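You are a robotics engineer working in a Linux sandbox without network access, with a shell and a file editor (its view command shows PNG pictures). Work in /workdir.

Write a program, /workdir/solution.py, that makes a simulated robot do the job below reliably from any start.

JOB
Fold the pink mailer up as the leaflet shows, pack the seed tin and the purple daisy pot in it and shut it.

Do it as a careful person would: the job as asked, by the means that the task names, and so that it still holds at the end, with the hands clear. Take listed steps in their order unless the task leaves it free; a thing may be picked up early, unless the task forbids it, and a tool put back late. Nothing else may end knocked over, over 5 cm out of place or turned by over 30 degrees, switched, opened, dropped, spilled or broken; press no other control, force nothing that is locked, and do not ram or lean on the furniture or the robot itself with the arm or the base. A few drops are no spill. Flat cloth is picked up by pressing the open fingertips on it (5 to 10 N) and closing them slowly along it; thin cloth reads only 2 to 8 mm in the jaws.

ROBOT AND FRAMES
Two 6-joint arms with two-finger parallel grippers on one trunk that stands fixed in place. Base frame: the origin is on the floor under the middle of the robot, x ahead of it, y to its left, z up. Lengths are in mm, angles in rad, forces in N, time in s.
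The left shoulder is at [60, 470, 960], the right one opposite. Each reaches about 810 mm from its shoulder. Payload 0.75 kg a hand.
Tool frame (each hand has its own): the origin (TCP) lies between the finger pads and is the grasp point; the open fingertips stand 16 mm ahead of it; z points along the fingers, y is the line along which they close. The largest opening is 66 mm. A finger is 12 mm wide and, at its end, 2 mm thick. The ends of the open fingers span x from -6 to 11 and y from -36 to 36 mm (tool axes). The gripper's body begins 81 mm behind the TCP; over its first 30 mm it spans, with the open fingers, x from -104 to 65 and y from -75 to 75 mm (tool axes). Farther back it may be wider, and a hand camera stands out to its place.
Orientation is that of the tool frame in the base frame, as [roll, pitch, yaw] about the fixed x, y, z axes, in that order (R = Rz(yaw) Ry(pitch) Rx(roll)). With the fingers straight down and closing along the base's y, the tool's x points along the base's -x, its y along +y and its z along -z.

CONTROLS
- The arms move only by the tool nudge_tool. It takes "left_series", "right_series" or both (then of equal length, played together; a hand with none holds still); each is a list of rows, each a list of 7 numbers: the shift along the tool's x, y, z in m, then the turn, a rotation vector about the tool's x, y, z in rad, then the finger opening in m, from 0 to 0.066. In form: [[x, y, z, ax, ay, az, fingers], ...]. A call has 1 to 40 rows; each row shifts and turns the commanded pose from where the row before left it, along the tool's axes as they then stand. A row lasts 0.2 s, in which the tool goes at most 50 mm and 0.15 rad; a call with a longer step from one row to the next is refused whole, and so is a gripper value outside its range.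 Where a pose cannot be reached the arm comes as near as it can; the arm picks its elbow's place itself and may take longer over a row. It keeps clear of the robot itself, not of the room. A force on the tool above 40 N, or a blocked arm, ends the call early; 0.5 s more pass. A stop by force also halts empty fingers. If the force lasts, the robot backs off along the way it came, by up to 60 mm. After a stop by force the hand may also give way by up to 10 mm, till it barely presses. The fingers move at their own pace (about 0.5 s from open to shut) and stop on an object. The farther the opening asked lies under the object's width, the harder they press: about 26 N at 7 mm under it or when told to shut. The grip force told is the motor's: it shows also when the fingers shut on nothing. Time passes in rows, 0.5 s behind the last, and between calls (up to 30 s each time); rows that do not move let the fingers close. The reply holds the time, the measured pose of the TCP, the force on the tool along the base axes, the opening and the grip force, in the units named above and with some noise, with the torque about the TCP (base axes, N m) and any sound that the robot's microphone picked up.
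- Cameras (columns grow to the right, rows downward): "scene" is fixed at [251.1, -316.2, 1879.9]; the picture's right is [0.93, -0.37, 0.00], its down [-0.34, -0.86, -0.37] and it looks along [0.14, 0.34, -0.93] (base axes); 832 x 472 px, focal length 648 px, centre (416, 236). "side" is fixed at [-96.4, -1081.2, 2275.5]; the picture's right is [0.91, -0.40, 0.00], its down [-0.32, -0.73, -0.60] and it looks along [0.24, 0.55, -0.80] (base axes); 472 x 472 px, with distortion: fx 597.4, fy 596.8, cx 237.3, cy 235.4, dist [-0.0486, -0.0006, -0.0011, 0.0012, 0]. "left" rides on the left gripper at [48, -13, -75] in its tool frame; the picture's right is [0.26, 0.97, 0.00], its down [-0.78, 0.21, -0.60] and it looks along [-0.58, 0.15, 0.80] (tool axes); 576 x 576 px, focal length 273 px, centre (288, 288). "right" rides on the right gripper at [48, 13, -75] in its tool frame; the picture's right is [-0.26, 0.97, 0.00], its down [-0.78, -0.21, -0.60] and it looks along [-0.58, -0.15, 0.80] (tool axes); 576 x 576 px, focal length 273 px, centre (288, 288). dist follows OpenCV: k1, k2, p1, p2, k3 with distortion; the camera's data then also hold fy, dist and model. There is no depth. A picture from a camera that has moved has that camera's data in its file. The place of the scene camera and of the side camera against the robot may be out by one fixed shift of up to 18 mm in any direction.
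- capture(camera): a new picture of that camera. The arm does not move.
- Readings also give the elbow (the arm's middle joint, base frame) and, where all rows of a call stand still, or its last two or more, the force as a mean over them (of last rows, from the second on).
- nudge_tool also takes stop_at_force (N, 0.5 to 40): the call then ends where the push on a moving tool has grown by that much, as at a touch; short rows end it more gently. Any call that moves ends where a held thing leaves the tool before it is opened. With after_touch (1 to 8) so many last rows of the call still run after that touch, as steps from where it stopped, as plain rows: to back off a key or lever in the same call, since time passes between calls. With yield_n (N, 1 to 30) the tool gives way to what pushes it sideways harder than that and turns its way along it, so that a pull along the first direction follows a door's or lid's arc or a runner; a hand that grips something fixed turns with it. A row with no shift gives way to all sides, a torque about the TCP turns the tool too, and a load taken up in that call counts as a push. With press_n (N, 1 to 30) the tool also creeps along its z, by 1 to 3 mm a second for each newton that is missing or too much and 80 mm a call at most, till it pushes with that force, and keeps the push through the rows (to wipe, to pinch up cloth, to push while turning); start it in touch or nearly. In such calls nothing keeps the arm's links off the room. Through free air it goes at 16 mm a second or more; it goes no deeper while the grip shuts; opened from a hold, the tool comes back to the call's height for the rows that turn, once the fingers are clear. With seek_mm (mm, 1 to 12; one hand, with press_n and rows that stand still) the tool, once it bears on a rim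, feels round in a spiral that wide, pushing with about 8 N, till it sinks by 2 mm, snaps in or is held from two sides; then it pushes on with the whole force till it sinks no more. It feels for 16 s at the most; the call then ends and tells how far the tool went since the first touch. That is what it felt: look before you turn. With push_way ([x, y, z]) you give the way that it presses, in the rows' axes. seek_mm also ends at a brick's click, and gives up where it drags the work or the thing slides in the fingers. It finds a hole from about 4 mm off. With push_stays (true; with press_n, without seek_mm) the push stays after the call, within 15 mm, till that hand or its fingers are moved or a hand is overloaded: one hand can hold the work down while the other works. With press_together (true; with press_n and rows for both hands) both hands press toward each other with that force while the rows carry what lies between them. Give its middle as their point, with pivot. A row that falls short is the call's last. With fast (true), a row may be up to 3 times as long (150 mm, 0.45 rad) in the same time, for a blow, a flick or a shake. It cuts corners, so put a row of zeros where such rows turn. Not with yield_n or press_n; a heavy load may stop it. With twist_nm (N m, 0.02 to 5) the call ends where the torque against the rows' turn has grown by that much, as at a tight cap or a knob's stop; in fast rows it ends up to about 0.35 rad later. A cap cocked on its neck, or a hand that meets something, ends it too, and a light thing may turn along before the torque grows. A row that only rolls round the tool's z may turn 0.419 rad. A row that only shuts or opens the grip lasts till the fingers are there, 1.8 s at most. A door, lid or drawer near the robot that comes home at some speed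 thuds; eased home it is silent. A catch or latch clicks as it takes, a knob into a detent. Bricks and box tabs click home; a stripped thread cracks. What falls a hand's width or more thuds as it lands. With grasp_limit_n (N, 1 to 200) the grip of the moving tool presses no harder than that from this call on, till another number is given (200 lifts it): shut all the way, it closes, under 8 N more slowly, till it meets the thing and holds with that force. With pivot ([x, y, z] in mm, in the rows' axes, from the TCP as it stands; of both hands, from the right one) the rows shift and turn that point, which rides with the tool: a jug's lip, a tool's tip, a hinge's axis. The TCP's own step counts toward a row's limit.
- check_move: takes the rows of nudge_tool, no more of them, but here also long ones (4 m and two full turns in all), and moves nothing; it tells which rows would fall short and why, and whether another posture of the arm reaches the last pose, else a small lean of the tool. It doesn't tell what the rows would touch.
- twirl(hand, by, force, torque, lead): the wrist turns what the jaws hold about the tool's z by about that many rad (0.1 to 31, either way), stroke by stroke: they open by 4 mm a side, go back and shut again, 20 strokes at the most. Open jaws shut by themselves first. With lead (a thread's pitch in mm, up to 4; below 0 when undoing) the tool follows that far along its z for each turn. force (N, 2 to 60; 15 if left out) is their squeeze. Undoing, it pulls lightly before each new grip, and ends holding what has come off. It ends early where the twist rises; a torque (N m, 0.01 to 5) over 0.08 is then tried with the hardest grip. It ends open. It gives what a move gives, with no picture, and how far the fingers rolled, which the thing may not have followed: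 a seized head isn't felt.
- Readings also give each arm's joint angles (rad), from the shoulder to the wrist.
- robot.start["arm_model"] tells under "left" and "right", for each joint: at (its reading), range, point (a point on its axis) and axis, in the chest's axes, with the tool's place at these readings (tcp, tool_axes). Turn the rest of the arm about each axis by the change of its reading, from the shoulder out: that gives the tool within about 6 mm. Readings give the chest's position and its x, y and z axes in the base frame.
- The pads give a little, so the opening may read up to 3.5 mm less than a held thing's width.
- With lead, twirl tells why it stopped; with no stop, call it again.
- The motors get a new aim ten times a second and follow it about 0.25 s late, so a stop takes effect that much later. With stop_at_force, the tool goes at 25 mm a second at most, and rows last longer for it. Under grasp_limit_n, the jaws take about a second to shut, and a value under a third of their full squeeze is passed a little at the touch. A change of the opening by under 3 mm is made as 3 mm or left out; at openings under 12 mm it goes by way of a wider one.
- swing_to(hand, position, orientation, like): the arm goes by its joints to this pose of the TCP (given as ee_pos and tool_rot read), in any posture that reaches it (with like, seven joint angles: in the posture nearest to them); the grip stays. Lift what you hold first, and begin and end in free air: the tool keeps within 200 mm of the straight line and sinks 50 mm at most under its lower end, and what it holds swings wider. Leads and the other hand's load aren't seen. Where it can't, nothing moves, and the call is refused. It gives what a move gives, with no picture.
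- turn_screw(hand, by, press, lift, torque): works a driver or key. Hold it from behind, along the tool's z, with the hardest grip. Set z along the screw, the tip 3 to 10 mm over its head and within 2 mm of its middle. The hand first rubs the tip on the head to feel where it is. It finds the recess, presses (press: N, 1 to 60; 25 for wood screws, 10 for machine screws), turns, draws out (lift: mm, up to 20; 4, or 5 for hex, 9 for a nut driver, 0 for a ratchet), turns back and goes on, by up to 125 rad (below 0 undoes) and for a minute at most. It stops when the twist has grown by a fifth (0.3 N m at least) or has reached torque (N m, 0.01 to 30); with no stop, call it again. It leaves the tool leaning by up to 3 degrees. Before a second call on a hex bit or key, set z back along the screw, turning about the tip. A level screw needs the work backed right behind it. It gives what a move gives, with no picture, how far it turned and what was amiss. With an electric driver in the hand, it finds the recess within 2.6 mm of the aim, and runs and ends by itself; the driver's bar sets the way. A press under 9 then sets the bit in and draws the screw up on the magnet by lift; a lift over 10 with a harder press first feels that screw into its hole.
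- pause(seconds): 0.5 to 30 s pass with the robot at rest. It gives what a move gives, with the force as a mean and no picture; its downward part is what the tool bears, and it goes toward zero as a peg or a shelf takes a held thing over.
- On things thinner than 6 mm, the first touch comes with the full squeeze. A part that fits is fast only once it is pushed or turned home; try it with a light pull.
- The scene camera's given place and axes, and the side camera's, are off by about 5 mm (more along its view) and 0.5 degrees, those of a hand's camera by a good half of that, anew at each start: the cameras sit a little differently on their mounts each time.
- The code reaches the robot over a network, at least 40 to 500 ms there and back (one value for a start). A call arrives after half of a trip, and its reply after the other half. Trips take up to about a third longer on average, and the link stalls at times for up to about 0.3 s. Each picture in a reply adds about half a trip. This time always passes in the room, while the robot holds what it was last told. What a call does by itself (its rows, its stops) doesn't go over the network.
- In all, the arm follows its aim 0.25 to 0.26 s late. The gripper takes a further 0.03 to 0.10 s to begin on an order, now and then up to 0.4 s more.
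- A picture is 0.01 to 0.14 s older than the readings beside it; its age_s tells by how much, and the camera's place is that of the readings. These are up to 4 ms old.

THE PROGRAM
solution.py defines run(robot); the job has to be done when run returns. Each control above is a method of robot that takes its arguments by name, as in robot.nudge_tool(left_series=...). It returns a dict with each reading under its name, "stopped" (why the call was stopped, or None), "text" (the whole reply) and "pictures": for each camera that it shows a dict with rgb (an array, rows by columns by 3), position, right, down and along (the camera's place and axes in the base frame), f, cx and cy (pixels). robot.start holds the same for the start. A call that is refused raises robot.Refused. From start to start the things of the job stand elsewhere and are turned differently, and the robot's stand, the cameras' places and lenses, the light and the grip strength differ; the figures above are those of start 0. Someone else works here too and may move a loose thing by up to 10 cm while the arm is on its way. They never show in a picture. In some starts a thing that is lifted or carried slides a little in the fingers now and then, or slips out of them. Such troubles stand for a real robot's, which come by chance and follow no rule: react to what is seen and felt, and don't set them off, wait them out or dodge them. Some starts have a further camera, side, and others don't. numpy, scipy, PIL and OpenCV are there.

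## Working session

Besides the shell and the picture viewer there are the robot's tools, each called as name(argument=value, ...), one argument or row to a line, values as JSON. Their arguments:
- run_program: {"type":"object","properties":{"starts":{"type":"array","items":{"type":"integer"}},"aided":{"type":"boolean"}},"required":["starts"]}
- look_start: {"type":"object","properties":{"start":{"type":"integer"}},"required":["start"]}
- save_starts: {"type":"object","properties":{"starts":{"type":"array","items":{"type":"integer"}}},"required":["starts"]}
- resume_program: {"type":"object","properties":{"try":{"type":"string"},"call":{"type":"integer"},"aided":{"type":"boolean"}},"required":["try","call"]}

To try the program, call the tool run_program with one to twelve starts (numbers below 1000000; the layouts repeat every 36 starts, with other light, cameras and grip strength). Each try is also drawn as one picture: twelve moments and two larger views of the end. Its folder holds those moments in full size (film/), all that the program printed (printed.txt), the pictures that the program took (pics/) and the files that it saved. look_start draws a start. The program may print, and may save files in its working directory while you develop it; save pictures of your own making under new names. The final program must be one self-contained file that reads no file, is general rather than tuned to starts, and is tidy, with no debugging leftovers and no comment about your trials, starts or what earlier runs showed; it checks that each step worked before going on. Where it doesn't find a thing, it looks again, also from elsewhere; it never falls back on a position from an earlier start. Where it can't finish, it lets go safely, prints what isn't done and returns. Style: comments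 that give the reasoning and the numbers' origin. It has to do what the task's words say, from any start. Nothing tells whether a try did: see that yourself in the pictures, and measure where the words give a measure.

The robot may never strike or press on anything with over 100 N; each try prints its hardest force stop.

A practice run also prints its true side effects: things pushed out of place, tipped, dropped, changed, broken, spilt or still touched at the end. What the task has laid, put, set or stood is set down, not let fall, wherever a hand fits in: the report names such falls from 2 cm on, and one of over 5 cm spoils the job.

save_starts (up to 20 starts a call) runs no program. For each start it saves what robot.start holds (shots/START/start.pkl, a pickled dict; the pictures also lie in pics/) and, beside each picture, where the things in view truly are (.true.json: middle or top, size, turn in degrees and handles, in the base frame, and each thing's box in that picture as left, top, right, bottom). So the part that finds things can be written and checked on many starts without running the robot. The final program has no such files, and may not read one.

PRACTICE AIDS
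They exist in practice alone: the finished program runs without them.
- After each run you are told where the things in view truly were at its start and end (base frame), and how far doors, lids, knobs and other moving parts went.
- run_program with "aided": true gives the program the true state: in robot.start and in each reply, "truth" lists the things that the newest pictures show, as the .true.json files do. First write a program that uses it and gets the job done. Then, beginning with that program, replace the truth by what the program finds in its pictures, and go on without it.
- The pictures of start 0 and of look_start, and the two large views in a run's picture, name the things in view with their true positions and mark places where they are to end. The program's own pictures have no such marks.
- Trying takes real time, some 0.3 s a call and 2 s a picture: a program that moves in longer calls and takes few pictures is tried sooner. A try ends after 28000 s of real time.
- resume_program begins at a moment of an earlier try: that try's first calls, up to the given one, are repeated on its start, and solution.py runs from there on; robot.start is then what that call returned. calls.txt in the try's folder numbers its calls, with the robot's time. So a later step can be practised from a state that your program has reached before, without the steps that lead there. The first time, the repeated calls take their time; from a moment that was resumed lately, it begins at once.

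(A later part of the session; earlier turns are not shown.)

```bash
cd /workdir; sed -n 240,470p dev/e35.py
```

```text
    A.move({h:[Goal(mv(h,u,70,80),push=(0,0,0)),Goal(mv(h,u,110,85)),Goal(mv(h,u,160,80))]}); S.show('off',[h]); expect(S,**{h+' outer':48,h+' top':48,h+' inner':5})
def roll(S,A,h):
    s=SIDE[h]; o0,p0,t0=(S.ang[f'{h} {k}'] for k in('outer','top','inner')); S.watch=[h+' outer',h+' top',h+' inner','back']
    def G(o,top,inner,r,back=0):
        t=top+inner; D=np.interp(o+t,[75,130,180,270],[38,48,50,87]); R,y=side_axes(h,D)
        p=on_inner(h,o,top,inner,r,np.interp(o+t,[72,130,270],[3.4,2.4,1.4])+back)
        w=np.clip((84.8+np.interp(t,[60,110,160],[10,4,0])-s*p[1])/np.sin(np.radians(D)),20 if t<150 else 0,OPEN)
        return Goal(p,R,pad_tip(y,w),w)
    up=[G(o,p0,t0+3,14) for o in np.linspace(o0,91,5)]
    way=[(91,70,10,15),(91,90,12,17),(91,95,30,22),(90,95,50,28),(90,93,70,34),(90,90,80,38),(90,90,88,40)]
    g=G(o0,p0,t0,14,12); A.travel(h,Goal(g.point-30*g.axes[:,2],g.axes,g.tip,g.width),up+[G(*x) for x in way]); A.move({h:g},free=True); A.settle(h)
    A.move({h:up},step=10); S.show('up',[h]); S.keep('up')
    for x in way: A.move({h:G(*x)},step=6); S.show(str(x),[h])
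    S.keep('down')
    A.move({h:Goal(width=0,tip=TIP)},rest=4); S.show('shut',[h]); S.keep('shut')
    A.move({h:Goal(width=24)},rest=3); S.show('open',[h]); A.move({h:Goal(A.tip(h)+(0,0,70))}); S.show('off',[h])

SIDE_U=-6
def roll_goal(h,o,top,inner,r,F=0,w=None):
    s=SIDE[h]; t=top+inner; D=np.interp(o+t,[90,130,180,270],[36,42,50,87]); R,y=side_axes(h,D)
    p=on_inner(h,o,top,inner,r,np.interp(o+t,[72,130,270],[3.4,2.4,1.4])); n=on_inner(h,o,top,inner,r,0)-on_inner(h,o,top,inner,r,1)
    if w is None: w=np.clip((84.8+np.interp(t,[60,110,160],[10,4,0])-s*p[1])/np.sin(np.radians(D)),20 if t<150 else 0,OPEN)
    return Goal(p,R,pad_tip(y,w),w,F*n)
def roll(S,A,h):
    S.watch=[h+' outer',h+' top',h+' inner','back']; G=lambda *a:roll_goal(h,*a)
    A.move({h:[flap_goal(h,a) for a in(60,68,76,82)]}); S.show('82',[h])
    A.move({h:G(84,3,3,13,0,0)}); S.show('turned',[h]); A.move({h:G(91,8,5,13,1)},step=6); S.show('up',[h]); S.keep('up')
    for x in [(91,20,8,12,4),(91,40,8,12,4),(91,60,8,12,4),(91,80,8,12,4),(91,100,8,13,4),(91,100,30,22,3),(90,95,50,28,2),(90,93,70,34,2),(90,90,80,38,1),(90,90,88,40,0)]: A.move({h:G(*x)},step=6); S.show(str(x),[h])
    S.keep('down')
    A.move({h:Goal(width=0,tip=TIP)},rest=4); S.show('shut',[h]); S.keep('shut')
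    A.move({h:Goal(width=24)},rest=3); S.show('open',[h]); A.move({h:Goal(A.tip(h)+(0,0,70))}); S.show('off',[h])

def brk(S,A,h,u=15):
    S.watch=[h+' outer',h+' top',h+' inner']
    def G(top,F=2,off=4): p=on_inner(h,91,top,8,13,off); return Goal((u,*p[1:]),mp(h,-78,np.interp(top,[20,90],[30,46]),0),TIP,0,F*(on_inner(h,91,top,8,13,0)-on_inner(h,91,top,8,13,1)))
    A.move({h:[flap_goal(h,a) for a in(60,68,76,84)]}); A.move({h:[G(10),G(25),G(45)]},step=6); S.show('45',[h]); A.move({h:[G(60),G(75)]},step=6); S.show('75',[h]); A.move({h:G(92)},step=6); S.show('92',[h]); need(S,h+' top',60,120)
    A.move({h:[G(70,0),G(50,0),Goal(mv(h,u,110,85)),Goal(mv(h,u,160,80))]}); S.show('off',[h]); expect(S,**{h+' outer':50,h+' top':48,h+' inner':3})
def jaws(h,D,lean=.08):
    s=SIDE[h]; D=np.radians(D); z=vec(lean,-s*np.cos(D),-np.sin(D)); up=vec(0,-s*np.sin(D),np.cos(D)); R=axes_of(z,up)
    return (R,1) if R[0,0]>0 else (axes_of(z,-up),-1)
SIDE_U=12
def vroll(S,A,h):
    s=SIDE[h]; o0,p0,t0=(S.ang[f'{h} {k}'] for k in('outer','top','inner')); S.watch=[h+' outer',h+' top',h+' inner']
    def G(o,top,inner,r,D,off=2.4,w=None,down=0):
        R,y=jaws(h,D); p=on_inner(h,o,top,inner,r,off); n=-y*R[:,1]
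        if w is None: w=(84.8-s*p[1])/np.sin(np.radians(D)) if D<90 else (mv(h,p[0],84.8,67)-p)@n
        return Goal(p-(0,0,down),R,pad_tip(y,w),w)
    up=[G(o,p0,t0+3,22,70,5,45) for o in np.linspace(o0,91,4)]
    way=[(91,80,15,22,72,2.4,40),(91,78,35,23,82,2.4,36),(91,74,55,24,92,2,30),(90,72,75,26,100,1.4),(90,72,90,28,101,1.4),(90,72,100,29,101,1.4),(90,72,108,30,101,1.4)]
    g=G(o0,p0,t0,22,70,30,45); A.travel(h,g,up+[G(*x) for x in way]); A.settle(h)
    A.move({h:up},step=10); S.show('up',[h]); S.keep('up')
    for x in way: A.move({h:G(*x)},step=6); S.show(str(x),[h])
    S.keep('down'); A.move({h:Goal(width=0,tip=TIP)},grasp_limit_n=5,rest=5); S.show('light',[h])
    for z in(4,4,4,4): A.move({h:Goal(A.aim(h)[0]+A.aim(h)[1]@TIP-(0,0,z))},step=2); S.show('drag',[h])
    S.keep('dragged'); A.move({h:Goal(width=34)},rest=3,grasp_limit_n=200); S.show('open',[h]); A.move({h:Goal(A.tip(h)+(0,0,70))}); S.show('off',[h])
def vroll(S,A,h):
    s=SIDE[h]; S.watch=[h+' outer',h+' top',h+' inner']
    def G(o,top,inner,r,D,off=2.4,w=None,down=0):
        R,y=jaws(h,D); p=on_inner(h,o,top,inner,r,off); n=-y*R[:,1]
        if w is None: w=(84.8-s*p[1])/np.sin(np.radians(D)) if D<90 else (mv(h,p[0],84.8,67)-p)@n
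        return Goal(p-(0,0,down),R,pad_tip(y,w),w)
    way=[(91,80,15,22,72,2.4,40),(91,78,35,23,82,2.4,36),(91,80,50,30,88,2),(90,84,62,44,90,2),(90,86,68,58,90,2)]
    for x in way: A.move({h:G(*x)},step=6); S.show(str(x),[h])
    S.keep('low')
    for x in [(90,84,78,58,90,1.4),(90,76,91,58,90,1.4),(90,68,105,58,90,1.4),(90,64,114,58,90,1.4),(90,64,117,58,90,1.4)]: A.move({h:G(*x)},step=3); S.show(str(x),[h])
    S.keep('in'); A.move({h:Goal(width=0,tip=TIP)},grasp_limit_n=4,rest=5); S.show('light',[h])
    for z in(3,3): A.move({h:Goal(A.aim(h)[0]+A.aim(h)[1]@TIP-(0,0,z))},step=2); S.show('drag',[h])
    S.keep('dragged'); A.move({h:Goal(width=24)},rest=3,grasp_limit_n=200); S.show('open',[h]); A.move({h:Goal(A.tip(h)+(0,0,70))}); S.show('off',[h])
def ridge(S,A,h):
    S.sync(); S.watch=[h+' outer',h+' top',h+' inner']; R,y=jaws(h,80)
    A.move({h:Goal(mv(h,12,78.5,85),R,TIP,0)},free=True,rest=2); A.settle(h); A.move({h:Goal(mv(h,12,78.5,70))},step=4); S.show('on',[h])
    for F in(4,8,14,22): A.move({h:Goal(mv(h,12,78.5,68),push=(0,0,-F))},step=2,rest=1); S.show(f'F{F}',[h]); print(A.text[:300].replace('\n',' | '))
    let_go(A,h,30); S.show('off',[h])
def unhold(S,A):
    A.move({Rr:Goal(push=(0,0,0))}); A.move({Rr:Goal(width=40)},rest=2); S.show('open'); A.move({Rr:Goal(A.tip(Rr)-60*A.aim(Rr)[1][:,2])}); S.show('off'); S.capture(camera='scene')

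def scoop_goal(h,a,D=44):
    D=38; R,y=jaws(h,D,.2); R=R@yawed(-SIDE[h]*np.radians(np.interp(a,[24,88],[102,80]))); f=np.radians(max(a,D+22)); d=np.interp(a,[60,88],[34,50]); a=np.radians(a)
    return Goal(mv(h,SIDE_U,83.4+135.5*np.cos(a)-d*np.cos(f)+3*np.sin(f),1.4+135.5*np.sin(a)-d*np.sin(f)-3*np.cos(f)),R,pad_tip(y,0),0)
def fold_goal(h,o,top,inner,r,D,off=2.4,w=None,roll=0):
    R,y=jaws(h,D); R=R@yawed(-SIDE[h]*np.radians(roll)); p=on_inner(h,o,top,inner,r,off)
    if w is None: w=(85.3-SIDE[h]*p[1])/np.sin(np.radians(D))
    return Goal(p,R,pad_tip(y,w),w)
def side(S,A,h):
    o=OTHER[h]; S.watch=[h+' outer',h+' top',h+' inner']; p0,R0=A.aim(o); p0=p0+R0@TIP; A.arm[o].tip=TIP; G=lambda a:scoop_goal(h,a); F=lambda *a:fold_goal(h,*a)
    over=[F(*x) for x in((91,15,8,13,44,4.5,0,70),(91,35,8,13,56,4.5,0,45),(91,55,8,13,68,3.5,0,20),(91,70,8,14,74,3,28),(91,82,10,16,76))]
    down=[F(*x) for x in((91,80,30,21,82),(91,80,50,30,88,2),(90,84,62,42,90,2),(90,86,68,54,90,2))]
    home=[F(*x) for x in((90,84,78,54,90,1.4),(90,76,91,54,90,1.4),(90,68,105,54,90,1.4),(90,64,115,54,90,1.4))]
    g=G(20); A.travel(h,Goal(mv(h,SIDE_U,240,35),g.axes,g.tip,0),[G(a) for a in(20,60,88)]+over+down+home); A.move({h:Goal(mv(h,SIDE_U,232,9))},free=True); A.settle(h)
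    A.move({o:tilted(A,o,p0,R0,10)},step=6); S.show('tilt')
    A.move({h:[Goal(mv(h,SIDE_U,203,9)),G(24)]},step=8); S.show('lifted',[h])
    A.move({o:[tilted(A,o,p0,R0,0),Goal(push=(0,0,-14))],h:[G(30),G(36)]},step=6); S.show('level'); S.sync()
    A.move({h:[G(a) for a in(44,52,60,68,76,82,88)]}); S.show('88',[h]); need(S,h+' outer',70,95); S.keep('up')
    A.move({h:over},step=6); S.show('over',[h]); A.move({h:down},step=6); S.show('down',[h]); S.keep('low')
    for g in home: A.move({h:g},step=3); S.show('home',[h])
    S.keep('in'); A.move({h:Goal(width=0,tip=TIP)},grasp_limit_n=6,rest=5); S.show('light',[h])
    for z in(4,4,4): A.move({h:Goal(A.aim(h)[0]+A.aim(h)[1]@TIP-(0,0,z))},step=2); S.show('drag',[h])
    S.keep('dragged'); A.move({h:Goal(width=24)},rest=3,grasp_limit_n=200); S.show('open',[h]); A.move({h:Goal(A.tip(h)-80*A.aim(h)[1][:,2])}); S.show('off',[h]); need(S,h+' inner',85,125)
    A.move({h:Goal(mv(h,4,79.5,85),None,TIP,5)},free=True,rest=2); A.settle(h); A.move({h:[Goal(mv(h,4,79.5,69)),Goal(push=(0,0,-12))]},step=3,rest=1); S.show('pressed',[h]); let_go(A,h,30); S.show('off',[h])
def unhold(S,A,h):
    A.move({h:Goal(push=(0,0,0))}); A.move({h:Goal(width=40)},rest=2); A.move({h:Goal(A.tip(h)-70*A.aim(h)[1][:,2])}); S.show('off'); standby(S,A,h); S.sync()
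def swap(S,A): S.sync(); standby(S,A,Rr); A.move({L:Goal(A.tip(L)+(0,30,30))}); wall_hold(S,A,L,angle=90)

def resync(S,A):
    for h,a in A.arm.items():
        p,R=forward(h,a.q_told); A.swing(h,p,R); a.trim[:]=0
def pack(S,A):
    h=Rr; A.move({h:Goal(A.tip(h)+(0,0,50))}); resync(S,A); standby(S,A,L); S.sync()
    for name,D,H,at,az,dip,low in(('seed tin',50,18,(-5,-19),0,79,8),('purple daisy pot',42,36,(19,26),20,66,22)):
        c=to_box(A,*S.things[name]['centre'][:2]); R0=pointing(10,dip,180); R1=pointing(az,dip,180); P=vec(*at,2.8+low)
        way=[Goal(c+(0,0,45)+(0,-20,0)),Goal(vec(90,-235,70)),Goal(vec(-30,-200,100),R1),Goal(vec(-30,P[1],85+low)),Goal(P+(-8,0,78)),Goal(P+(0,0,6))]
        A.travel(h,Goal(c+(0,0,H+35),R0,TIP,OPEN),[Goal(c+(0,0,low))]+way); A.settle(h); A.move({h:Goal(c+(0,0,low))},free=True); S.show('at',[h])
        A.move({h:Goal(width=20)},rest=5,grasp_limit_n=12); w=A.arm[h].opening; S.show('grip',[h])
        A.move({h:way[:-1]},free=True); A.settle(h); S.show('over',[h]); A.move({h:way[-1]},step=12); A.move({h:Goal(P+(0,0,-1.5))},step=3); S.show('down',[h]); print(to_box(A,*S.things[name]['centre']))
        A.move({h:Goal(width=w+7)},rest=3,grasp_limit_n=200); S.show('open',[h])
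        A.move({h:Goal(A.tip(h)+(-12,0,90))},step=12); S.show('off',[h]); print(to_box(A,*S.things[name]['centre']))
    standby(S,A,h); S.sync()
def tuck_goal(h,lam,tau,w=None):
    Q,t=panel_poses({'back':90,'lid':lam,'tuck':tau})['tuck']
    return Goal(Q@vec(262,57*SIDE[h],0)+t,Q@mp(h,-112,0,TR),vec(2.5,0,0),w)
TR=-90
def wing_push(h,lam,om,off=4):
    return Goal(on_panel(h+' wing',{'back':90,'lid':lam,h+' wing':om},181,100*SIDE[h],-off),mp(h,-90-np.interp(om,[0,110],[12,-10]),20,0),TIP,0)
def flaps(S,A,h,roll):
    o=OTHER[h]; S.watch=['lid','tuck',o+' wing']; g=tuck_goal(h,S.ang['lid']+S.ang['back']-90,S.ang['tuck'],50); way=[tuck_goal(h,-6,a) for a in range(0,121,15)]
    A.travel(h,Goal(g.point-45*g.axes[:,2],g.axes,g.tip,50),way if roll else [g]); A.move({h:g},free=True); A.move({h:tuck_goal(h,-6,S.ang['tuck'],0)},rest=3); S.show('pinched',[h])
    if roll: A.move({h:way}); S.show('rolled',[h]); A.move({h:way[-2:3:-1]}); expect(S,tuck=60)
    E=lambda om,off=4:wing_push(o,-6,om,off); g=E(S.ang[o+' wing'],22)
    A.travel(o,Goal(g.point+mv(o,0,50,10),g.axes,TIP,0),[E(a) for a in(0,60,120)]); A.move({o:g},free=True)
    A.move({o:[E(a) for a in range(0,121,15)]}); S.show('swept',[o]); A.move({o:[E(a) for a in(100,80,60,45)]+[E(45,14)]}); A.move({o:Goal(A.tip(o)+mv(o,0,45,10))}); S.show('off',[o]); expect(S,**{o+' wing':60})
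    A.move({h:Goal(width=40)},rest=2); A.move({h:Goal(A.tip(h)-55*A.aim(h)[1][:,2])}); S.show('free',[h]); S.sync()
def wings_in(S,A):
    S.watch=['lid','tuck','left wing','right wing']; lam=S.ang['lid']+S.ang['back']-90
    for h in SIDE:
        g=wing_push(h,lam,S.ang[h+' wing'],22); A.travel(h,g,[wing_push(h,0,110),wing_push(h,48,110)])
    A.settle(L,Rr)
    A.move({h:[wing_push(h,lam,a) for a in(S.ang[h+' wing'],80,95,106)] for h in SIDE},step=8); S.show('in')
    for a in(10,24,36,48): A.move({h:wing_push(h,a,106) for h in SIDE},step=6); S.show(f'{a}')
    A.move({h:Goal(A.tip(h)+mv(h,0,35,12)) for h in SIDE},step=8); S.show('off'); expect(S,lid=45,left_wing=90,right_wing=90); S.sync()
def tuck_push(h,lam,tau,off=3.5,r=28):
    return Goal(on_panel('tuck',{'back':90,'lid':lam,'tuck':tau},223.7+r,-10*SIDE[h]*0,-off),mp(h,-25,48,0),TIP,0)
def shut(S,A,h):
    S.watch=['lid','tuck']; lam,tau=S.ang['lid']+S.ang['back']-90,S.ang['tuck']; standby(S,A,OTHER[h])
    way=[(lam,tau),(lam,80),(lam+1,100),(max(lam+2,50),118),(57,120),(63,116),(69,110)]
    A.travel(h,tuck_push(h,lam,tau,25),[tuck_push(h,*x) for x in way]); A.settle(h)
    for x in way: A.move({h:tuck_push(h,*x)},step=6); S.show(str(x),[h])
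    A.move({h:Goal(A.tip(h)+(-20,0,6))},step=6); S.show('let',[h]); S.keep('entered')
    def top(a,off=3): return Goal(on_panel('lid',{'back':90,'lid':a},208,0,-off))
    A.move({h:[Goal(A.tip(h)+(0,0,60)),top(62,20)]}); A.move({h:[top(a) for a in(66,74,82)]},step=5); S.show('82',[h]); A.move({h:top(90)},step=3); S.show('90',[h])
    A.move({h:Goal(push=(0,0,-10))},rest=2); S.show('pressed',[h]); let_go(A,h,60); S.show('off',[h]); A.take(S.pause(seconds=10)); S.capture(camera='scene'); S.show('end',[h])
def ridge_hold(S,A,h,F=16,u=-5):
    R,y=jaws(h,52,.1); A.travel(h,Goal(mv(h,u,90,100),R,TIP,0),[Goal(mv(h,u,80,60))]); A.move({h:Goal(mv(h,u,79.5,76))},free=True); A.settle(h)
    A.move({h:[Goal(mv(h,u,79.5,69)),Goal(push=(0,0,-F))]},step=3); S.show('ridge',[h]); S.sync()
def tuck_roll(S,A,h):
    S.watch=['lid','tuck']; lam=S.ang['lid']+S.ang['back']-90; g=tuck_goal(h,lam,S.ang['tuck'],50); way=[tuck_goal(h,-6,a) for a in range(0,136,15)]
    A.travel(h,Goal(g.point-45*g.axes[:,2],g.axes,g.tip,50),way); A.move({h:g},free=True); A.move({h:tuck_goal(h,-6,S.ang['tuck'],0)},rest=3); S.show('pinched',[h])
    A.move({h:way[:5]}); S.show('60',[h]); A.move({h:way[5:]}); S.show('rolled',[h]); need(S,'tuck',115,150); A.move({h:way[-2:4:-1]}); expect(S,tuck=75,lid=-6)
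    A.move({h:Goal(width=36)},rest=2); A.move({h:Goal(A.tip(h)-55*A.aim(h)[1][:,2])}); S.show('free',[h]); S.sync()
def wing_fold(S,A,h,r=33,tilt=30):
    panel=h+' wing'; S.watch=[panel,'lid']; Q,t=panel_poses({**S.ang,panel:0})[panel]; c=Q@vec(158,72*SIDE[h],0)+t; n=Q[:,2]; axis=Q@vec(*PANELS[panel][2],0); d=np.cross(n,axis)
    up=axis*np.sign(axis[2]); z=-d*np.cos(np.radians(tilt))-up*np.sin(np.radians(tilt)); R=axes_of(z,n); y=1
    if R[2,0]>0: R=axes_of(z,-n); y=-1
    def P(a,r,off): a=np.radians(a); return c+r*(np.cos(a)*d+np.sin(a)*n)+off*(np.sin(a)*d-np.cos(a)*n)
    def G(a,off=2.4,F=0):
        p=P(a,r,off); w=float(np.clip((p-c)@n+1.4+np.interp(a,[110,135],[8,0]),0,OPEN)) if a>=90 else np.interp(a,[30,80],[0,r+10])
        return Goal(p,turn(-np.radians(np.interp(a,[25,85],[28,0]))*axis)@R,pad_tip(y,w),w,F*(P(a,r,0)-P(a,r,1)))
    sweep=[G(a,3,min(1.8,a/10)) for a in(0,15,30,45,60,75,90)]; g=G(0,14)
    A.travel(h,Goal(g.point+45*d,g.axes,g.tip,g.width),sweep+[G(154)]); A.move({h:g},free=True); A.settle(h)
    A.move({h:sweep[:4]}); S.show('45',[h]); A.move({h:sweep[4:]}); S.show('90',[h])
    A.move({h:[G(105,F=1.8),G(120,F=1.2)]}); S.show('120',[h]); A.move({h:[G(a) for a in(132,144,154)]}); S.show('154',[h])
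    A.move({h:Goal(width=0,tip=TIP)},rest=2); S.show('shut',[h])
    A.move({h:[G(a) for a in(150,135,120,100,90)]+[G(90,25)]}); S.show('off',[h])
    A.move({h:Goal(A.tip(h)-35*z)}); expect(S,**{panel:93}); S.show('away',[h]); need(S,panel,82,110); S.sync()
def other_side(S,A): let_go(A,Rr,40); standby(S,A,Rr); S.sync(); ridge_hold(S,A,L)
def shut(S,A,h):
    S.watch=['lid','tuck']; lam,tau=S.ang['lid']+S.ang['back']-90,S.ang['tuck']
    way=[(lam,tau),(8,tau),(20,tau+3),(32,88),(42,100),(50,114),(57,120),(63,116),(69,110)]
    A.travel(h,tuck_push(h,lam,tau,25),[tuck_push(h,*x) for x in way]); A.settle(h)
    for x in way: A.move({h:tuck_push(h,*x)},step=6); S.show(str(np.round(x)),[h])
    A.move({h:Goal(A.tip(h)+(-20,0,6))},step=6); S.show('let',[h]); S.keep('entered')
    def top(a,off=3): return Goal(on_panel('lid',{'back':90,'lid':a},208,0,-off))
    A.move({h:[Goal(A.tip(h)+(0,0,70)),top(58,20)]}); A.move({h:[top(a) for a in(60,66,74,82)]},step=5); S.show('82',[h]); A.move({h:top(90)},step=3); S.show('90',[h])
    A.move({h:Goal(push=(0,0,-10))},rest=2); S.show('pressed',[h]); let_go(A,h,60); S.show('off',[h]); let_go(A,OTHER[h],60); A.take(S.pause(seconds=10)); S.capture(camera='scene'); S.show('end',[h])
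def tuck_push(h,lam,tau,off=3.5,r=26):
    return Goal(on_panel('tuck',{'back':90,'lid':lam,'tuck':tau},223.7+r,0,-off),mp(h,-40,np.interp(lam,[0,50],[52,42]),0),TIP,0)
def wing_roll(S,A,h,last=106):
    panel=h+' wing'; S.watch=[panel,'lid']; base=dict(S.ang)
    def G(a,w=None,back=0):
        Q,t=panel_poses({**base,panel:a})[panel]; k=np.radians(14); z=vec(-np.sin(k),-SIDE[h]*np.cos(k),0); R=axes_of(Q@z,Q[:,2])
        if R[2,0]>0: R=axes_of(Q@z,-Q[:,2])
        return Goal(Q@vec(172,(72+20)*SIDE[h],0)+t-back*R[:,2],R,TIP,w)
    way=[G(a) for a in np.linspace(0,last,9)]
    A.travel(h,G(base[panel],40,60),way); A.move({h:G(base[panel],40)},free=True); A.move({h:Goal(width=6)},rest=2); S.show('in',[h])
    A.move({h:way[:5]}); S.show('half',[h]); A.move({h:way[5:]}); S.show('rolled',[h]); need(S,panel,90,130)
    A.move({h:way[-2:3:-1]}); A.move({h:Goal(width=30)},rest=1); A.move({h:G(last/2,30,55)}); expect(S,**{panel:55}); S.show('off',[h]); S.sync()
def wing_squeeze(S,A,h,r=33,tilt=26):
    panel=h+' wing'; S.watch=[panel,'lid']; Q,t=panel_poses({**S.ang,panel:0})[panel]; c=Q@vec(155,72*SIDE[h],0)+t; n=Q[:,2]; axis=Q@vec(*PANELS[panel][2],0); d=np.cross(n,axis)
    up=axis*np.sign(axis[2]); z=-d*np.cos(np.radians(tilt))-up*np.sin(np.radians(tilt)); R=axes_of(z,n); y=1
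    if R[2,0]>0: R=axes_of(z,-n); y=-1
    def P(a,r,off): a=np.radians(a); return c+r*(np.cos(a)*d+np.sin(a)*n)+off*(np.sin(a)*d-np.cos(a)*n)
    def G(a,off=2.4,F=0):
        p=P(a,r,off); w=float(np.clip((p-c)@n+1.4+np.interp(a,[110,135],[10,2]),0,OPEN)) if a>=90 else r+12
        return Goal(p,R,pad_tip(y,w),w,F*(P(a,r,0)-P(a,r,1)))
    a0=S.ang[panel]; sweep=[G(a,3,F) for a,F in zip(np.linspace(a0,90,4),(0,1,1.8,1.8))]; g=G(a0,14)
    A.travel(h,Goal(g.point-35*z,g.axes,g.tip,g.width),sweep+[G(154)]); A.move({h:g},free=True); A.settle(h)
    A.move({h:sweep}); S.show('90',[h])
    A.move({h:[G(105,F=1.8),G(120,F=1.2)]}); S.show('120',[h]); A.move({h:[G(a) for a in(132,144,154)]}); S.show('154',[h])
    A.move({h:Goal(width=0,tip=TIP)},rest=2); S.show('shut',[h])
    A.move({h:[G(a) for a in(150,135,120,100,90)]+[G(90,25)]}); S.show('off',[h])
    A.move({h:Goal(A.tip(h)-35*z)}); expect(S,**{panel:93}); S.show('away',[h]); need(S,panel,82,110); S.sync()
def straddle(h,lam,tau,r,dip,gap=0,F=0,lean=28):
    D=np.radians(dip); s=SIDE[h]; ahead=vec(np.cos(D),0,-np.sin(D)); across=vec(np.sin(D),0,np.cos(D)); k=np.radians(lean)
    R=axes_of(ahead*np.cos(k)-vec(0,s*np.sin(k),0),across); y=-1
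    if R[1,0]*s<0: R=R@yawed(np.pi); y=1
    ang={'back':90,'lid':lam,'tuck':tau}; P=on_panel('tuck',ang,223.7+r,24*s,-3)
    X=np.array([on_panel('lid',ang,u,0,-2.5) for u in np.arange(225,170,-1.)])-P; X=X[(X@ahead<=0)|(np.arange(len(X))==0)]
    w=min(OPEN,(X@across).max()+gap); return Goal(P,R,pad_tip(y,w),w,F*vec(-np.cos(np.radians(lam)),0,-np.sin(np.radians(lam))))
def press_lid(h,lam,F=0,w=52):
    g=straddle(h,72,115,16,64); y=-np.sign(g.tip[1]); return Goal(on_panel('lid',{'back':90,'lid':lam},203,24*SIDE[h],-3),g.axes,pad_tip(y,w),w,(0,0,-F))
def shut(S,A,h):
    S.watch=['lid','tuck']; lam,tau=S.ang['lid']+S.ang['back']-90,S.ang['tuck']
    way=[(lam,tau,30,80,14),(lam+2,100,30,80,14),(lam+4,126,30,80,10),(10,126,28,80,0,1),(22,126,27,77,0,1),(34,126,25,74,0,1),(46,126,24,71,0,1),(57,126,22,68,0,1),(65,121,19,66,0,1),(72,115,16,64,0,1)]
    G=[straddle(h,*x) for x in way]; g=G[0]
    A.travel(h,Goal(g.point+(0,0,30),g.axes,g.tip,g.width),G+[press_lid(h,90)]); A.settle(h)
    for x,g in zip(way,G): A.move({h:g},step=8); S.show(str(np.round(x[:2])),[h])
    A.move({h:press_lid(h,72,1)},step=6); S.show('let',[h]); S.keep('entered')
    for a,F in((80,2),(86,3),(90,4),(90,10)): A.move({h:press_lid(h,a,F)},step=4); S.show(f'{a} {F}',[h])
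    let_go(A,h,60); S.show('off',[h]); let_go(A,OTHER[h],60); A.take(S.pause(seconds=10)); S.capture(camera='scene'); S.show('end',[h])
def run(robot):
    S,A=begin(robot,'059_start21/wingR')
    steps(S,A,('shut',shut,Rr))
```

```bash
cd /workdir; cat dev/e15.py; echo ------; cat dev/card0.py; echo -----; cat tmp/kc2.py; echo ----; cat dev/fake.py; echo ----; cat dev/viz.py
```

```text
def carry(S,A):
    A.move({L:P2(40)},free=True); A.move({L:Goal(width=0)},rest=3); d=to_box(A,370,45)
    A.move({L:Goal(A.tip(L)+(d[0],d[1],1))},step=8); A.move({L:Goal(width=30)},rest=2); A.origin=A.origin+A.axes@vec(d[0],d[1],0); S.show('carried',[L]); S.sync()
def front(S,A):
    S.watch=['front']; v=-62; side_hold(S,A,Rr,F=28)
    def W(a,r=64.2,F=8,off=0,w=OPEN,dip=80):
        u,z=arc(a,r,off); fu,fz=arc(a,-F); return Goal((-54-u,v,z),pointing(0,dip,-90),pad_tip(1,w),w,(-fu,0,fz))
    G=[W(a,np.interp(a,[0,20],[64,58])) for a in (3,6,12,18,26,34,42,50,58)]
    friction_lift(S,A,L,vec(-118.2,v,0),vec(-1,0,0),pointing(0,80,-90),G); A.move({L:G}); S.show('58',[L]); S.sync()
    A.move({L:[W(66,58,4,2),W(74,55,0,2),W(82,52,0,2),W(90,50,0,2)]}); S.show('90',[L])
    def V(a,F=0): g=W(a,50,0,2,np.interp(a,[90,120,150],[66,30,3]),np.interp(a,[90,150],[80,68])); g.push=(0,0,-F); return g
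    A.move({L:[V(a,(a-90)/9) for a in range(100,151,10)]}); S.show('150',[L])
    A.move({L:V(156,12)},step=5); S.show('156',[L]); A.take(S.pause(seconds=10)); S.show('held',[L])
    A.move({L:[V(a,(a-90)/9) for a in range(150,89,-10)]+[W(78,50,0,6),Goal((-80,v,95))]}); S.show('done',[L]); let_go(A,Rr); expect(S,front=88); S.sync()
def earsH(S,A,h):
    if A.arm[h].push.any(): let_go(A,h,85)
    floor_hold(S,A,OTHER[h],-35*SIDE[h]); ears(S,A,h)
def shift(S,A,x=385,y=45):
    floor_hold(S,A,Rr,0,14); d=to_box(A,x,y); d[2]=0; p,R=A.aim(Rr)
    A.move({Rr:Goal(p+R@TIP+d,yawed(-np.arctan2(A.axes[1,0],A.axes[0,0]))@R,push=7*unit(d)+(0,0,-14))},step=6); S.show('dragged',[Rr]); let_go(A,Rr,85); S.sync(); print(A.origin)
def run(robot):
    S,A=begin(robot,'030_start21/back2')
    steps(S,A,('shift',shift),('front',front),('earsL',earsH,L),('earsR',earsH,Rr))
------
import cv2
T_CARD=2.8
def _mirror(half): return half+[(u,-v) for u,v in half[::-1]]
def make_panels():
    P={}
    P['floor']=(None,None,None,[(-54,83.4),(54,83.4),(54,-83.4),(-54,-83.4)])
    P['front']=('floor',(-54,0),(0,1),[(-54,79.85),(-54,-79.85),(-118.2,-79.85),(-118.2,-10),(-111,-7),(-108.2,0),(-111,7),(-118.2,10),(-118.2,79.85)])
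    P['back']=('floor',(54,0),(0,-1),[(54,79.85),(119,79.85),(119,-79.85),(54,-79.85)])
    P['lid']=('back',(119,0),(0,-1),[(119,72),(223.7,72),(223.7,-72),(119,-72)])
    P['tuck']=('lid',(223.7,0),(0,-1),_mirror([(223.7,67.8),(261.4,67.8),(271.4,65.1),(279.2,58.5),(283.1,48.5)]))
    for s,n in((1,'L'),(-1,'R')):
        m=lambda pts:[(u,s*v) for u,v in pts]
        P['outer'+n]=('floor',(0,s*83.4),(s,0),m([(-55.6,83.4),(-55.6,148.2),(55.6,148.2),(55.6,83.4)]))
        P['top'+n]=('outer'+n,(0,s*148.2),(s,0),m([(-51.6,148.2),(-51.5,155.1),(51.5,155.1),(51.6,148.2)]))
        P['inner'+n]=('top'+n,(0,s*155.1),(s,0),m([(-51.5,155.1),(-48.5,218.9),(48.5,218.9),(51.5,155.1)]))
        ear=[(56.5,79.85),(56.5,124.5),(61,130.2),(101.3,130.2),(115.3,105),(116.7,79.85)]
        P['earF'+n]=('front',(0,s*79.85),(s,0),m([(-u,v) for u,v in ear]))
        P['earB'+n]=('back',(0,s*79.85),(s,0),m(ear))
        P['wing'+n]=('lid',(0,s*72),(s,0),m([(121.5,72),(123.4,82.6),(126.8,91.2),(134.7,102.7),(146.8,114.6),(165.9,128.5),(197.8,128.4),(217.8,72)]))
    return P
PANELS=make_panels()
def panel_poses(ang):
    out={}
    for n,(par,pt,ax,_) in PANELS.items():
        if par is None: out[n]=(np.eye(3),np.zeros(3)); continue
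        R0,t0=out[par]; c=np.array([*pt,0.]); Q=rv(np.radians(ang.get(n,0))*np.array([*ax,0.]))
        out[n]=(R0@Q,R0@(c-Q@c)+t0)
    return out
def edge_samples(step=4):
    S={}
    for n,(_,_,_,poly) in PANELS.items():
        a=np.array(poly,float); b=np.roll(a,-1,0); sg=np.sign((a[:,0]*b[:,1]-a[:,1]*b[:,0]).sum()); pts=[];nr=[]
        for p,q in zip(a,b):
            L=np.linalg.norm(q-p); k=max(1,int(L/step)); d=(q-p)/L
            for i in range(k): pts.append([*(p+(q-p)*(i+.5)/k),0]); nr.append([sg*d[1],-sg*d[0],0])
        S[n]=(np.array(pts),np.array(nr))
    return S
SAMPLES=edge_samples()
def project(pic,R,c,X):
    """R: columns right, down, along; c: camera place; both in the frame of X"""
    Y=(X-c)@R; z=np.maximum(Y[...,2],1.0)
    return np.stack([pic['cx']-.5+pic['f']*Y[...,0]/z,pic['cy']-.5+pic['f']*Y[...,1]/z],-1),Y[...,2]
def cam_of(pic):
    R=np.column_stack([pic['right'],pic['down'],pic['along']]); u,_,vt=np.linalg.svd(R)
    return u@vt,np.array(pic['position'],float)
def features(pic):
    im=cv2.GaussianBlur(pic['rgb'].astype('f4'),(0,0),0.7); r,g,b=im[...,0],im[...,1],im[...,2]
    pink=((r-g)/(r+10)>0.13)&(r>85)&(b>0.88*g)
    blue=(b-r>4)&(g>45)
    return dict(d=r-b,pink=pink.astype('f4'),blue=blue.astype('f4'))
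def look_up(a,xy): return cv2.remap(a,xy[...,0].astype('f4'),xy[...,1].astype('f4'),cv2.INTER_LINEAR,borderValue=0)
def model_mask(pic,R,c,poses):
    m=np.zeros(pic['rgb'].shape[:2],np.uint8)
    for n,(Q,t) in poses.items():
        X=np.array([[*p,0] for p in PANELS[n][3]],float)@Q.T+t; xy,z=project(pic,R,c,X)
        if z.min()>15: cv2.fillPoly(m,[np.round(xy*8).astype('i4')],1,shift=3)
    return m
def fit_flat(pic,R,c,ang={},ranges=(40,25,15,8,5,3,3),dbg=None):
    F=features(pic); poses=panel_poses(ang)
    X0=np.vstack([SAMPLES[n][0]@Q.T+t for n,(Q,t) in poses.items()]); N=np.vstack([SAMPLES[n][1]@Q.T for n,(Q,t) in poses.items()])
    M=np.vstack([np.tile(Q[:,2],(len(SAMPLES[n][0]),1)) for n,(Q,t) in poses.items()]); E=np.cross(M,N)
    for rg in ranges:
        mask=model_mask(pic,R,c,poses).astype('f4')
        xy,z=project(pic,R,c,X0); tg=project(pic,R,c,X0+E)[0]-xy; nn=np.stack([tg[:,1],-tg[:,0]],1); nn/=np.linalg.norm(nn,axis=1)[:,None]+1e-9
        nn*=np.sign(((project(pic,R,c,X0+N)[0]-xy)*nn).sum(1))[:,None]
        X=X0+M*(T_CARD/2*np.sign(((project(pic,R,c,X0+M)[0]-xy)*nn).sum(1)))[:,None]
        xy,z=project(pic,R,c,X); h,w=mask.shape
        ok=(z>30)&(xy[:,0]>2)&(xy[:,0]<w-3)&(xy[:,1]>2)&(xy[:,1]<h-3)&(look_up(mask,xy[:,None]+nn[:,None]*np.array([2.5,4,6])[:,None]).max(1)<.1)
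        s=np.arange(-rg-3,rg+3.1,.5); L=xy[:,None]+nn[:,None]*s[:,None]
        d=look_up(F['d'],L); pk=look_up(F['pink'],L); bl=look_up(F['blue'],L)
        g=(d[:,5:-7]-d[:,7:-5])*(pk[:,:-12]>.5)*(bl[:,12:]>.5); ss=s[6:-6]
        k=np.argmax(g/(1+(ss/rg)**2),1); i=np.arange(len(k)); ok&=g[i,k]>8
        kk=np.clip(k[:,None]+np.arange(-3,4),0,len(ss)-1); gw=np.maximum(g[i[:,None],kk],0)**2+1e-6; off=(gw*ss[kk]).sum(1)/gw.sum(1)
        tgt=(xy+nn*off[:,None])[ok]; Xo=X[ok]; no=nn[ok]
        if ok.sum()<20: return R,c,0,99
        for it in range(4):
            r=((project(pic,R,c,Xo)[0]-tgt)*no).sum(1); J=[]
            for j in range(6):
                e=np.zeros(6); e[j]=1e-3 if j<3 else .1
                J.append((((project(pic,rv(e[:3])@R,c+e[3:],Xo)[0]-tgt)*no).sum(1)-r)/e[j])
            J=np.array(J).T; wt=1/(1+(r/max(.6,rg/4))**2)
            dx=-np.linalg.solve(J.T@(J*wt[:,None])+np.diag([300]*3+[.01]*3)*rg,J.T@(wt*r)); R=rv(dx[:3])@R; c=c+dx[3:]
    if dbg is not None: dbg.update(X=Xo,N=N[ok],r=r,xy=tgt,z=z[ok],all=xy)
    return R,c,int((abs(r)<1).sum()),float(np.median(abs(r)))
-----
exec(open('dev/a_kin.py').read()); rv=turn; exec(open('dev/card0.py').read())
import pickle
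from scipy.optimize import least_squares
np.set_printoptions(precision=2,suppress=True,linewidth=200)
data=pickle.load(open('runs/005_start21/cal.pkl','rb')); cams=pickle.load(open('tmp/cams21.pkl','rb'))
c0,a=pickle.load(open('tmp/poses.pkl','rb'))[21]; Rb=yawed(a); print(c0,np.degrees(a),len(data))
for T in (1.5,2.2,2.8,3.4):
    T_CARD=T; out=[];sc=[]
    for (hh,r,pic),(R2,c2) in zip(data,cams):
        R,c,n,med=fit_flat(pic,R2,c2,ranges=(5,3,3)); out.append((R,c)); sc.append((n,med))
    print(T,np.mean(sc,0),np.mean([o[1]-c[1] for o,c in zip(out,cams)],0))
    tb=vec(*c0,740+T/2)
    for h in SIDE:
        D=[]
        for (hh,r,pic),(R2,c2) in zip(data,out):
            if hh!=h: continue
            R,c=cam_of(pic); p=np.array(r[h+'_ee_pos']); Q=Rotation.from_euler('xyz',r[h+'_tool_rot']).as_matrix(); q=np.delete(r[h+'_joint angles'],2)
            q=nearest_posture(h,p,Q,q)
            D.append((q,Q.T@R,Q.T@(c-p),Rb@R2,Rb@c2+tb))
        def fun(x):
            o=[]
            for q,Rm,cm,Rt,ct in D:
                p2,Q2=forward(h,q+x[:6]*.01); R=Q2@rv(x[6:9]*.01)@Rm; c=p2+Q2@(cm+x[9:12])
                o.append(np.r_[ct+Rt@R.T@(p2-c)-p2,np.degrees(turn_of(Rt@R.T))*3])
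            return np.r_[np.ravel(o),x[:6]*.1,x[6:9]*1,x[9:12]*.2]
        x=least_squares(fun,np.zeros(12)).x; r=fun(x)[:-12].reshape(-1,6)
        print('  ',h,'rms',np.sqrt((r**2).mean(0))/[1,1,1,3,3,3],'dq',np.degrees(x[:6]*.01),'mount',np.degrees(x[6:9]*.01),x[9:12], 'nom',np.mean([d[2] for d in D],0))
----
"""dry run: checks reach only"""
import pickle,sys,os
os.chdir('/workdir/tmp'); exec(open('/workdir/solution.py').read())
class Fake:
    class Refused(Exception): pass
    def __init__(s,n):
        s.start=pickle.load(open(f'/workdir/shots/{n}/start.pkl','rb')); s.start['truth']=__import__('json').load(open(f'/workdir/shots/{n}/pics/000_scene.true.json'))['things']; s.r=dict(s.start); del s.r['truth']; s.start['truth']=[t for t in s.start['truth'] if 'mailer' not in t['name']]; s.r['text']=''; s.r['stopped']=None; s.n=0; s.rows=0
    def put(s,h,p,R,q,w):
        m,_=joint_lag(h,q); a=A_[0].arm[h]; q2=a.aim-a.offset if w is not None else q; p,R=forward(h,q2)
        s.r.update({h+'_ee_pos':p,h+'_tool_rot':Rotation.from_matrix(R).as_euler('xyz'),h+'_joint angles':np.insert(q2,2,0)})
        if w is not None: s.r[h+'_width']=w
    def swing_to(s,hand,position,orientation,**k):
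        p,R=np.array(position),Rotation.from_euler('xyz',orientation).as_matrix(); s.put(hand,p,R,nearest_posture(hand,p,R,np.delete(s.r[hand+'_joint angles'],2)),None); return dict(s.r)
    def nudge_tool(s,**k):
        s.n+=1; s.rows+=max(len(k.get(h+'_series',[])) for h in SIDE)
        for h in SIDE:
            if h+'_series' not in k: s.put(h,None,None,A_[0].arm[h].q_told,A_[0].arm[h].width)
            for r in k.get(h+'_series',[]): assert np.linalg.norm(r[:3])<=.05 and np.linalg.norm(r[3:6])<=.15,r
            if h+'_series' in k: s.put(h,None,None,A_[0].arm[h].q_told,r[6]*1000)
        return dict(s.r)
    def capture(s,camera): return dict(s.r,pictures=s.start['pictures'])
    def pause(s,**k): return dict(s.r)
A_=[]; _init=Arms.__init__
def init(s,r): _init(s,r); A_.append(s)
Arms.__init__=init; _row=Arm.command_for
def row(s,q,*a):
    if abs(q-s.aim).max()>.3: builtins.print('JUMP',s.hand,f.n,s.aim,q)
    return _row(s,q,*a)
Arm.command_for=row; Arm.learn=lambda *a:None
V={'__name__':'v'}; exec(open('/workdir/dev/viz.py').read(),V); _play=Arms.play
def play(s,tracks,free=False,*a,**k):
    hit={}
    for h in (tracks if free is True else free or ()):
        for q,w,_ in tracks[h][:-1:2]:
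            hands={o:(*s.aim(o),s.arm[o].width) for o in SIDE}; hands[h]=(*s.from_base(*forward(h,q)),w)
            for c in V['contacts'](dict(ang=s.robot.ang,hands=hands,frame=(s.axes,s.origin)),1):
                n,d=c.rsplit(' ',1)
                if n[0]==h[0] and 'floor' not in n or '-r.' in n: hit[n]=min(hit.get(n,99),int(d))
    hit={k:v for k,v in hit.items() if v<5}
    if hit: builtins.print('PATH',s.robot.n+1,hit)
    return _play(s,tracks,free,*a,**k)
Arms.play=play
f=Fake(int(sys.argv[1])); run(f); builtins.print('dry ok',f.n,f.rows*.2+f.n*.7)
----
"""viz.py trace.pkl out.png idx...   draws states and lists contacts"""
import sys, pickle
exec(open('/workdir/dev/a_kin.py').read()); rv=turn
exec(open('/workdir/dev/a_model.py').read())
from scipy.spatial import ConvexHull
def boxpts(x,y,z): return np.array([[a,b,c] for a in x for b in y for c in z],float)
def hand_parts(h,w):
    P={}
    for s in(1,-1):
        st=[(16,-1.5,6.5,2),(0,-7,11,8.5),(-20,-17,18,18.5),(-50,-30,29,29),(-70,-30,29,29)]
        pts=np.array([[x,s*(w/2+y),z] for z,x0,x1,t in st for x in(x0,x1) for y in(0,t)],float)
        P['tip%+d'%s]=pts[:8]; P['fing%+d'%s]=pts[4:]
    P['rail']=boxpts((-22,22),(-76,76),(-95,-70)); P['body']=boxpts((-32,32),(-42,42),(-210,-95))
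    P['cam']=boxpts((22,58),(-13*SIDE[h]-11,-13*SIDE[h]+11),(-95,-70)); P['d405']=boxpts((-125,-32),(-23,23),(-130,-88))
    return P
def panel_pts(step=3):
    S={}
    for n,(_,_,_,poly) in PANELS.items():
        a=np.array(poly,'f4'); g=np.mgrid[a[:,0].min():a[:,0].max():step,a[:,1].min():a[:,1].max():step].reshape(2,-1).T
        g=[p for p in g if cv2.pointPolygonTest(a,(float(p[0]),float(p[1])),False)>=0]
        for p,q in zip(a,np.roll(a,-1,0)): g+=list(np.linspace(p,q,int(np.linalg.norm(q-p)/1.5)+2))
        S[n]=np.c_[np.array(g),np.zeros(len(g))]
    return S
PP=panel_pts()
def placed(st):
    Rb,tb=np.eye(3),vec(0,0,0)
    if st.get('box'):
        ax,o=st['frame']; Rb=ax.T@yawed(np.radians(st['box'][1])); tb=ax.T@(st['box'][0]-o); tb[2]=0
    return {n:(Rb@Q,Rb@t+tb) for n,(Q,t) in panel_poses(st['ang']).items()}
def contacts(st,within=3):
    out=[]; poses=placed(st); H={}
    for h,(p,R,w) in st['hands'].items():
        for k,pts in hand_parts(h,w).items():
            X=pts@R.T+p; eq=ConvexHull(X).equations; H[h,k]=(X,eq)
            if X[:,2].min()<within and not k.startswith('tip'): out.append(f'{h[0]}.{k}-table {X[:,2].min():.0f}')
            ax,o=st['frame']; B=X@ax.T+o; d=np.maximum(B[:,0]-160,B[:,2]-830).min()
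            if d<15: out.append(f'{h[0]}.{k}-platform {d:.0f}')
            for n,(Q,t) in poses.items():
                Y=PP[n]@Q.T+t; d=(Y@eq[:,:3].T+eq[:,3]).max(1); i=d.argmin()
                if d[i]-1.4<within: out.append(f'{h[0]}.{k}-{n} {d[i]-1.4:.0f}')
    for (h,k),(X,eq) in H.items():
        for (h2,k2),(X2,eq2) in H.items():
            if h=='left' and h2=='right':
                d=max((X2@eq[:,:3].T+eq[:,3]).min(0).max(),(X@eq2[:,:3].T+eq2[:,3]).min(0).max())
                if d<15: out.append(f'l.{k}-r.{k2} {d:.0f}')
    return out
def draw(st,az,el,size=330,scale=.75,centre=(0,0,80)):
    V=pointing(az,el); V=np.column_stack([-V[:,1],V[:,0],V[:,2]]); im=np.full((size,size,3),255,np.uint8); Z=np.full((size,size),1e9); yy,xx=np.mgrid[:size,:size]
    def face(X,col,edge=True):
        Y=(X-centre)@V*scale; Y[:,:2]+=size/2; n=np.cross(Y[1]-Y[0],Y[2]-Y[0]); n/=np.linalg.norm(n)+1e-9
        m=np.zeros((size,size),np.uint8); P=np.round(Y[:,:2]*8).astype('i4'); cv2.fillPoly(m,[P],1,shift=3)
        if edge: cv2.polylines(m,[P],True,2,shift=3)
        i=np.nonzero(m); d=np.clip(Y[0,2]-((xx[i]-Y[0,0])*n[0]+(yy[i]-Y[0,1])*n[1])/(n[2] if abs(n[2])>1e-3 else 1e-3),Y[:,2].min(),Y[:,2].max())
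        k=d<Z[i]; i=(i[0][k],i[1][k]); Z[i]=d[k]; im[i]=np.where((m[i]==2)[:,None],60,np.array(col)*(.55+.45*abs(n@unit((.3,.5,.8)))))
    for n,(Q,t) in placed(st).items(): face(np.c_[PANELS[n][3],np.zeros(len(PANELS[n][3]))]@Q.T+t,(120,200,255) if 'ear' in n else (200,180,255))
    for h,(p,R,w) in st['hands'].items():
        for k,pts in hand_parts(h,w).items():
            X=pts@R.T+p
            for s in ConvexHull(X).simplices: face(X[s],(230,150,90) if h=='left' else (110,200,110),False)
    cv2.putText(im,f"{st.get('n','')} {st['tag']}",(2,12),0,.45,(0,0,0),1); return im
if __name__=='__main__':
    T=pickle.load(open(sys.argv[1],'rb')); a=sys.argv[2:]
    idx=[i for i,s in enumerate(T) if not a or str(s['n']) in a]
    for i in idx: print(T[i]['n'],T[i]['tag'],*contacts(T[i]),sep='; ')
    if a: cv2.imwrite('/workdir/tmp/a.png',np.vstack([np.hstack([draw(T[i],*v) for i in idx]) for v in((0,10),(-90,10),(0,89))]))
```

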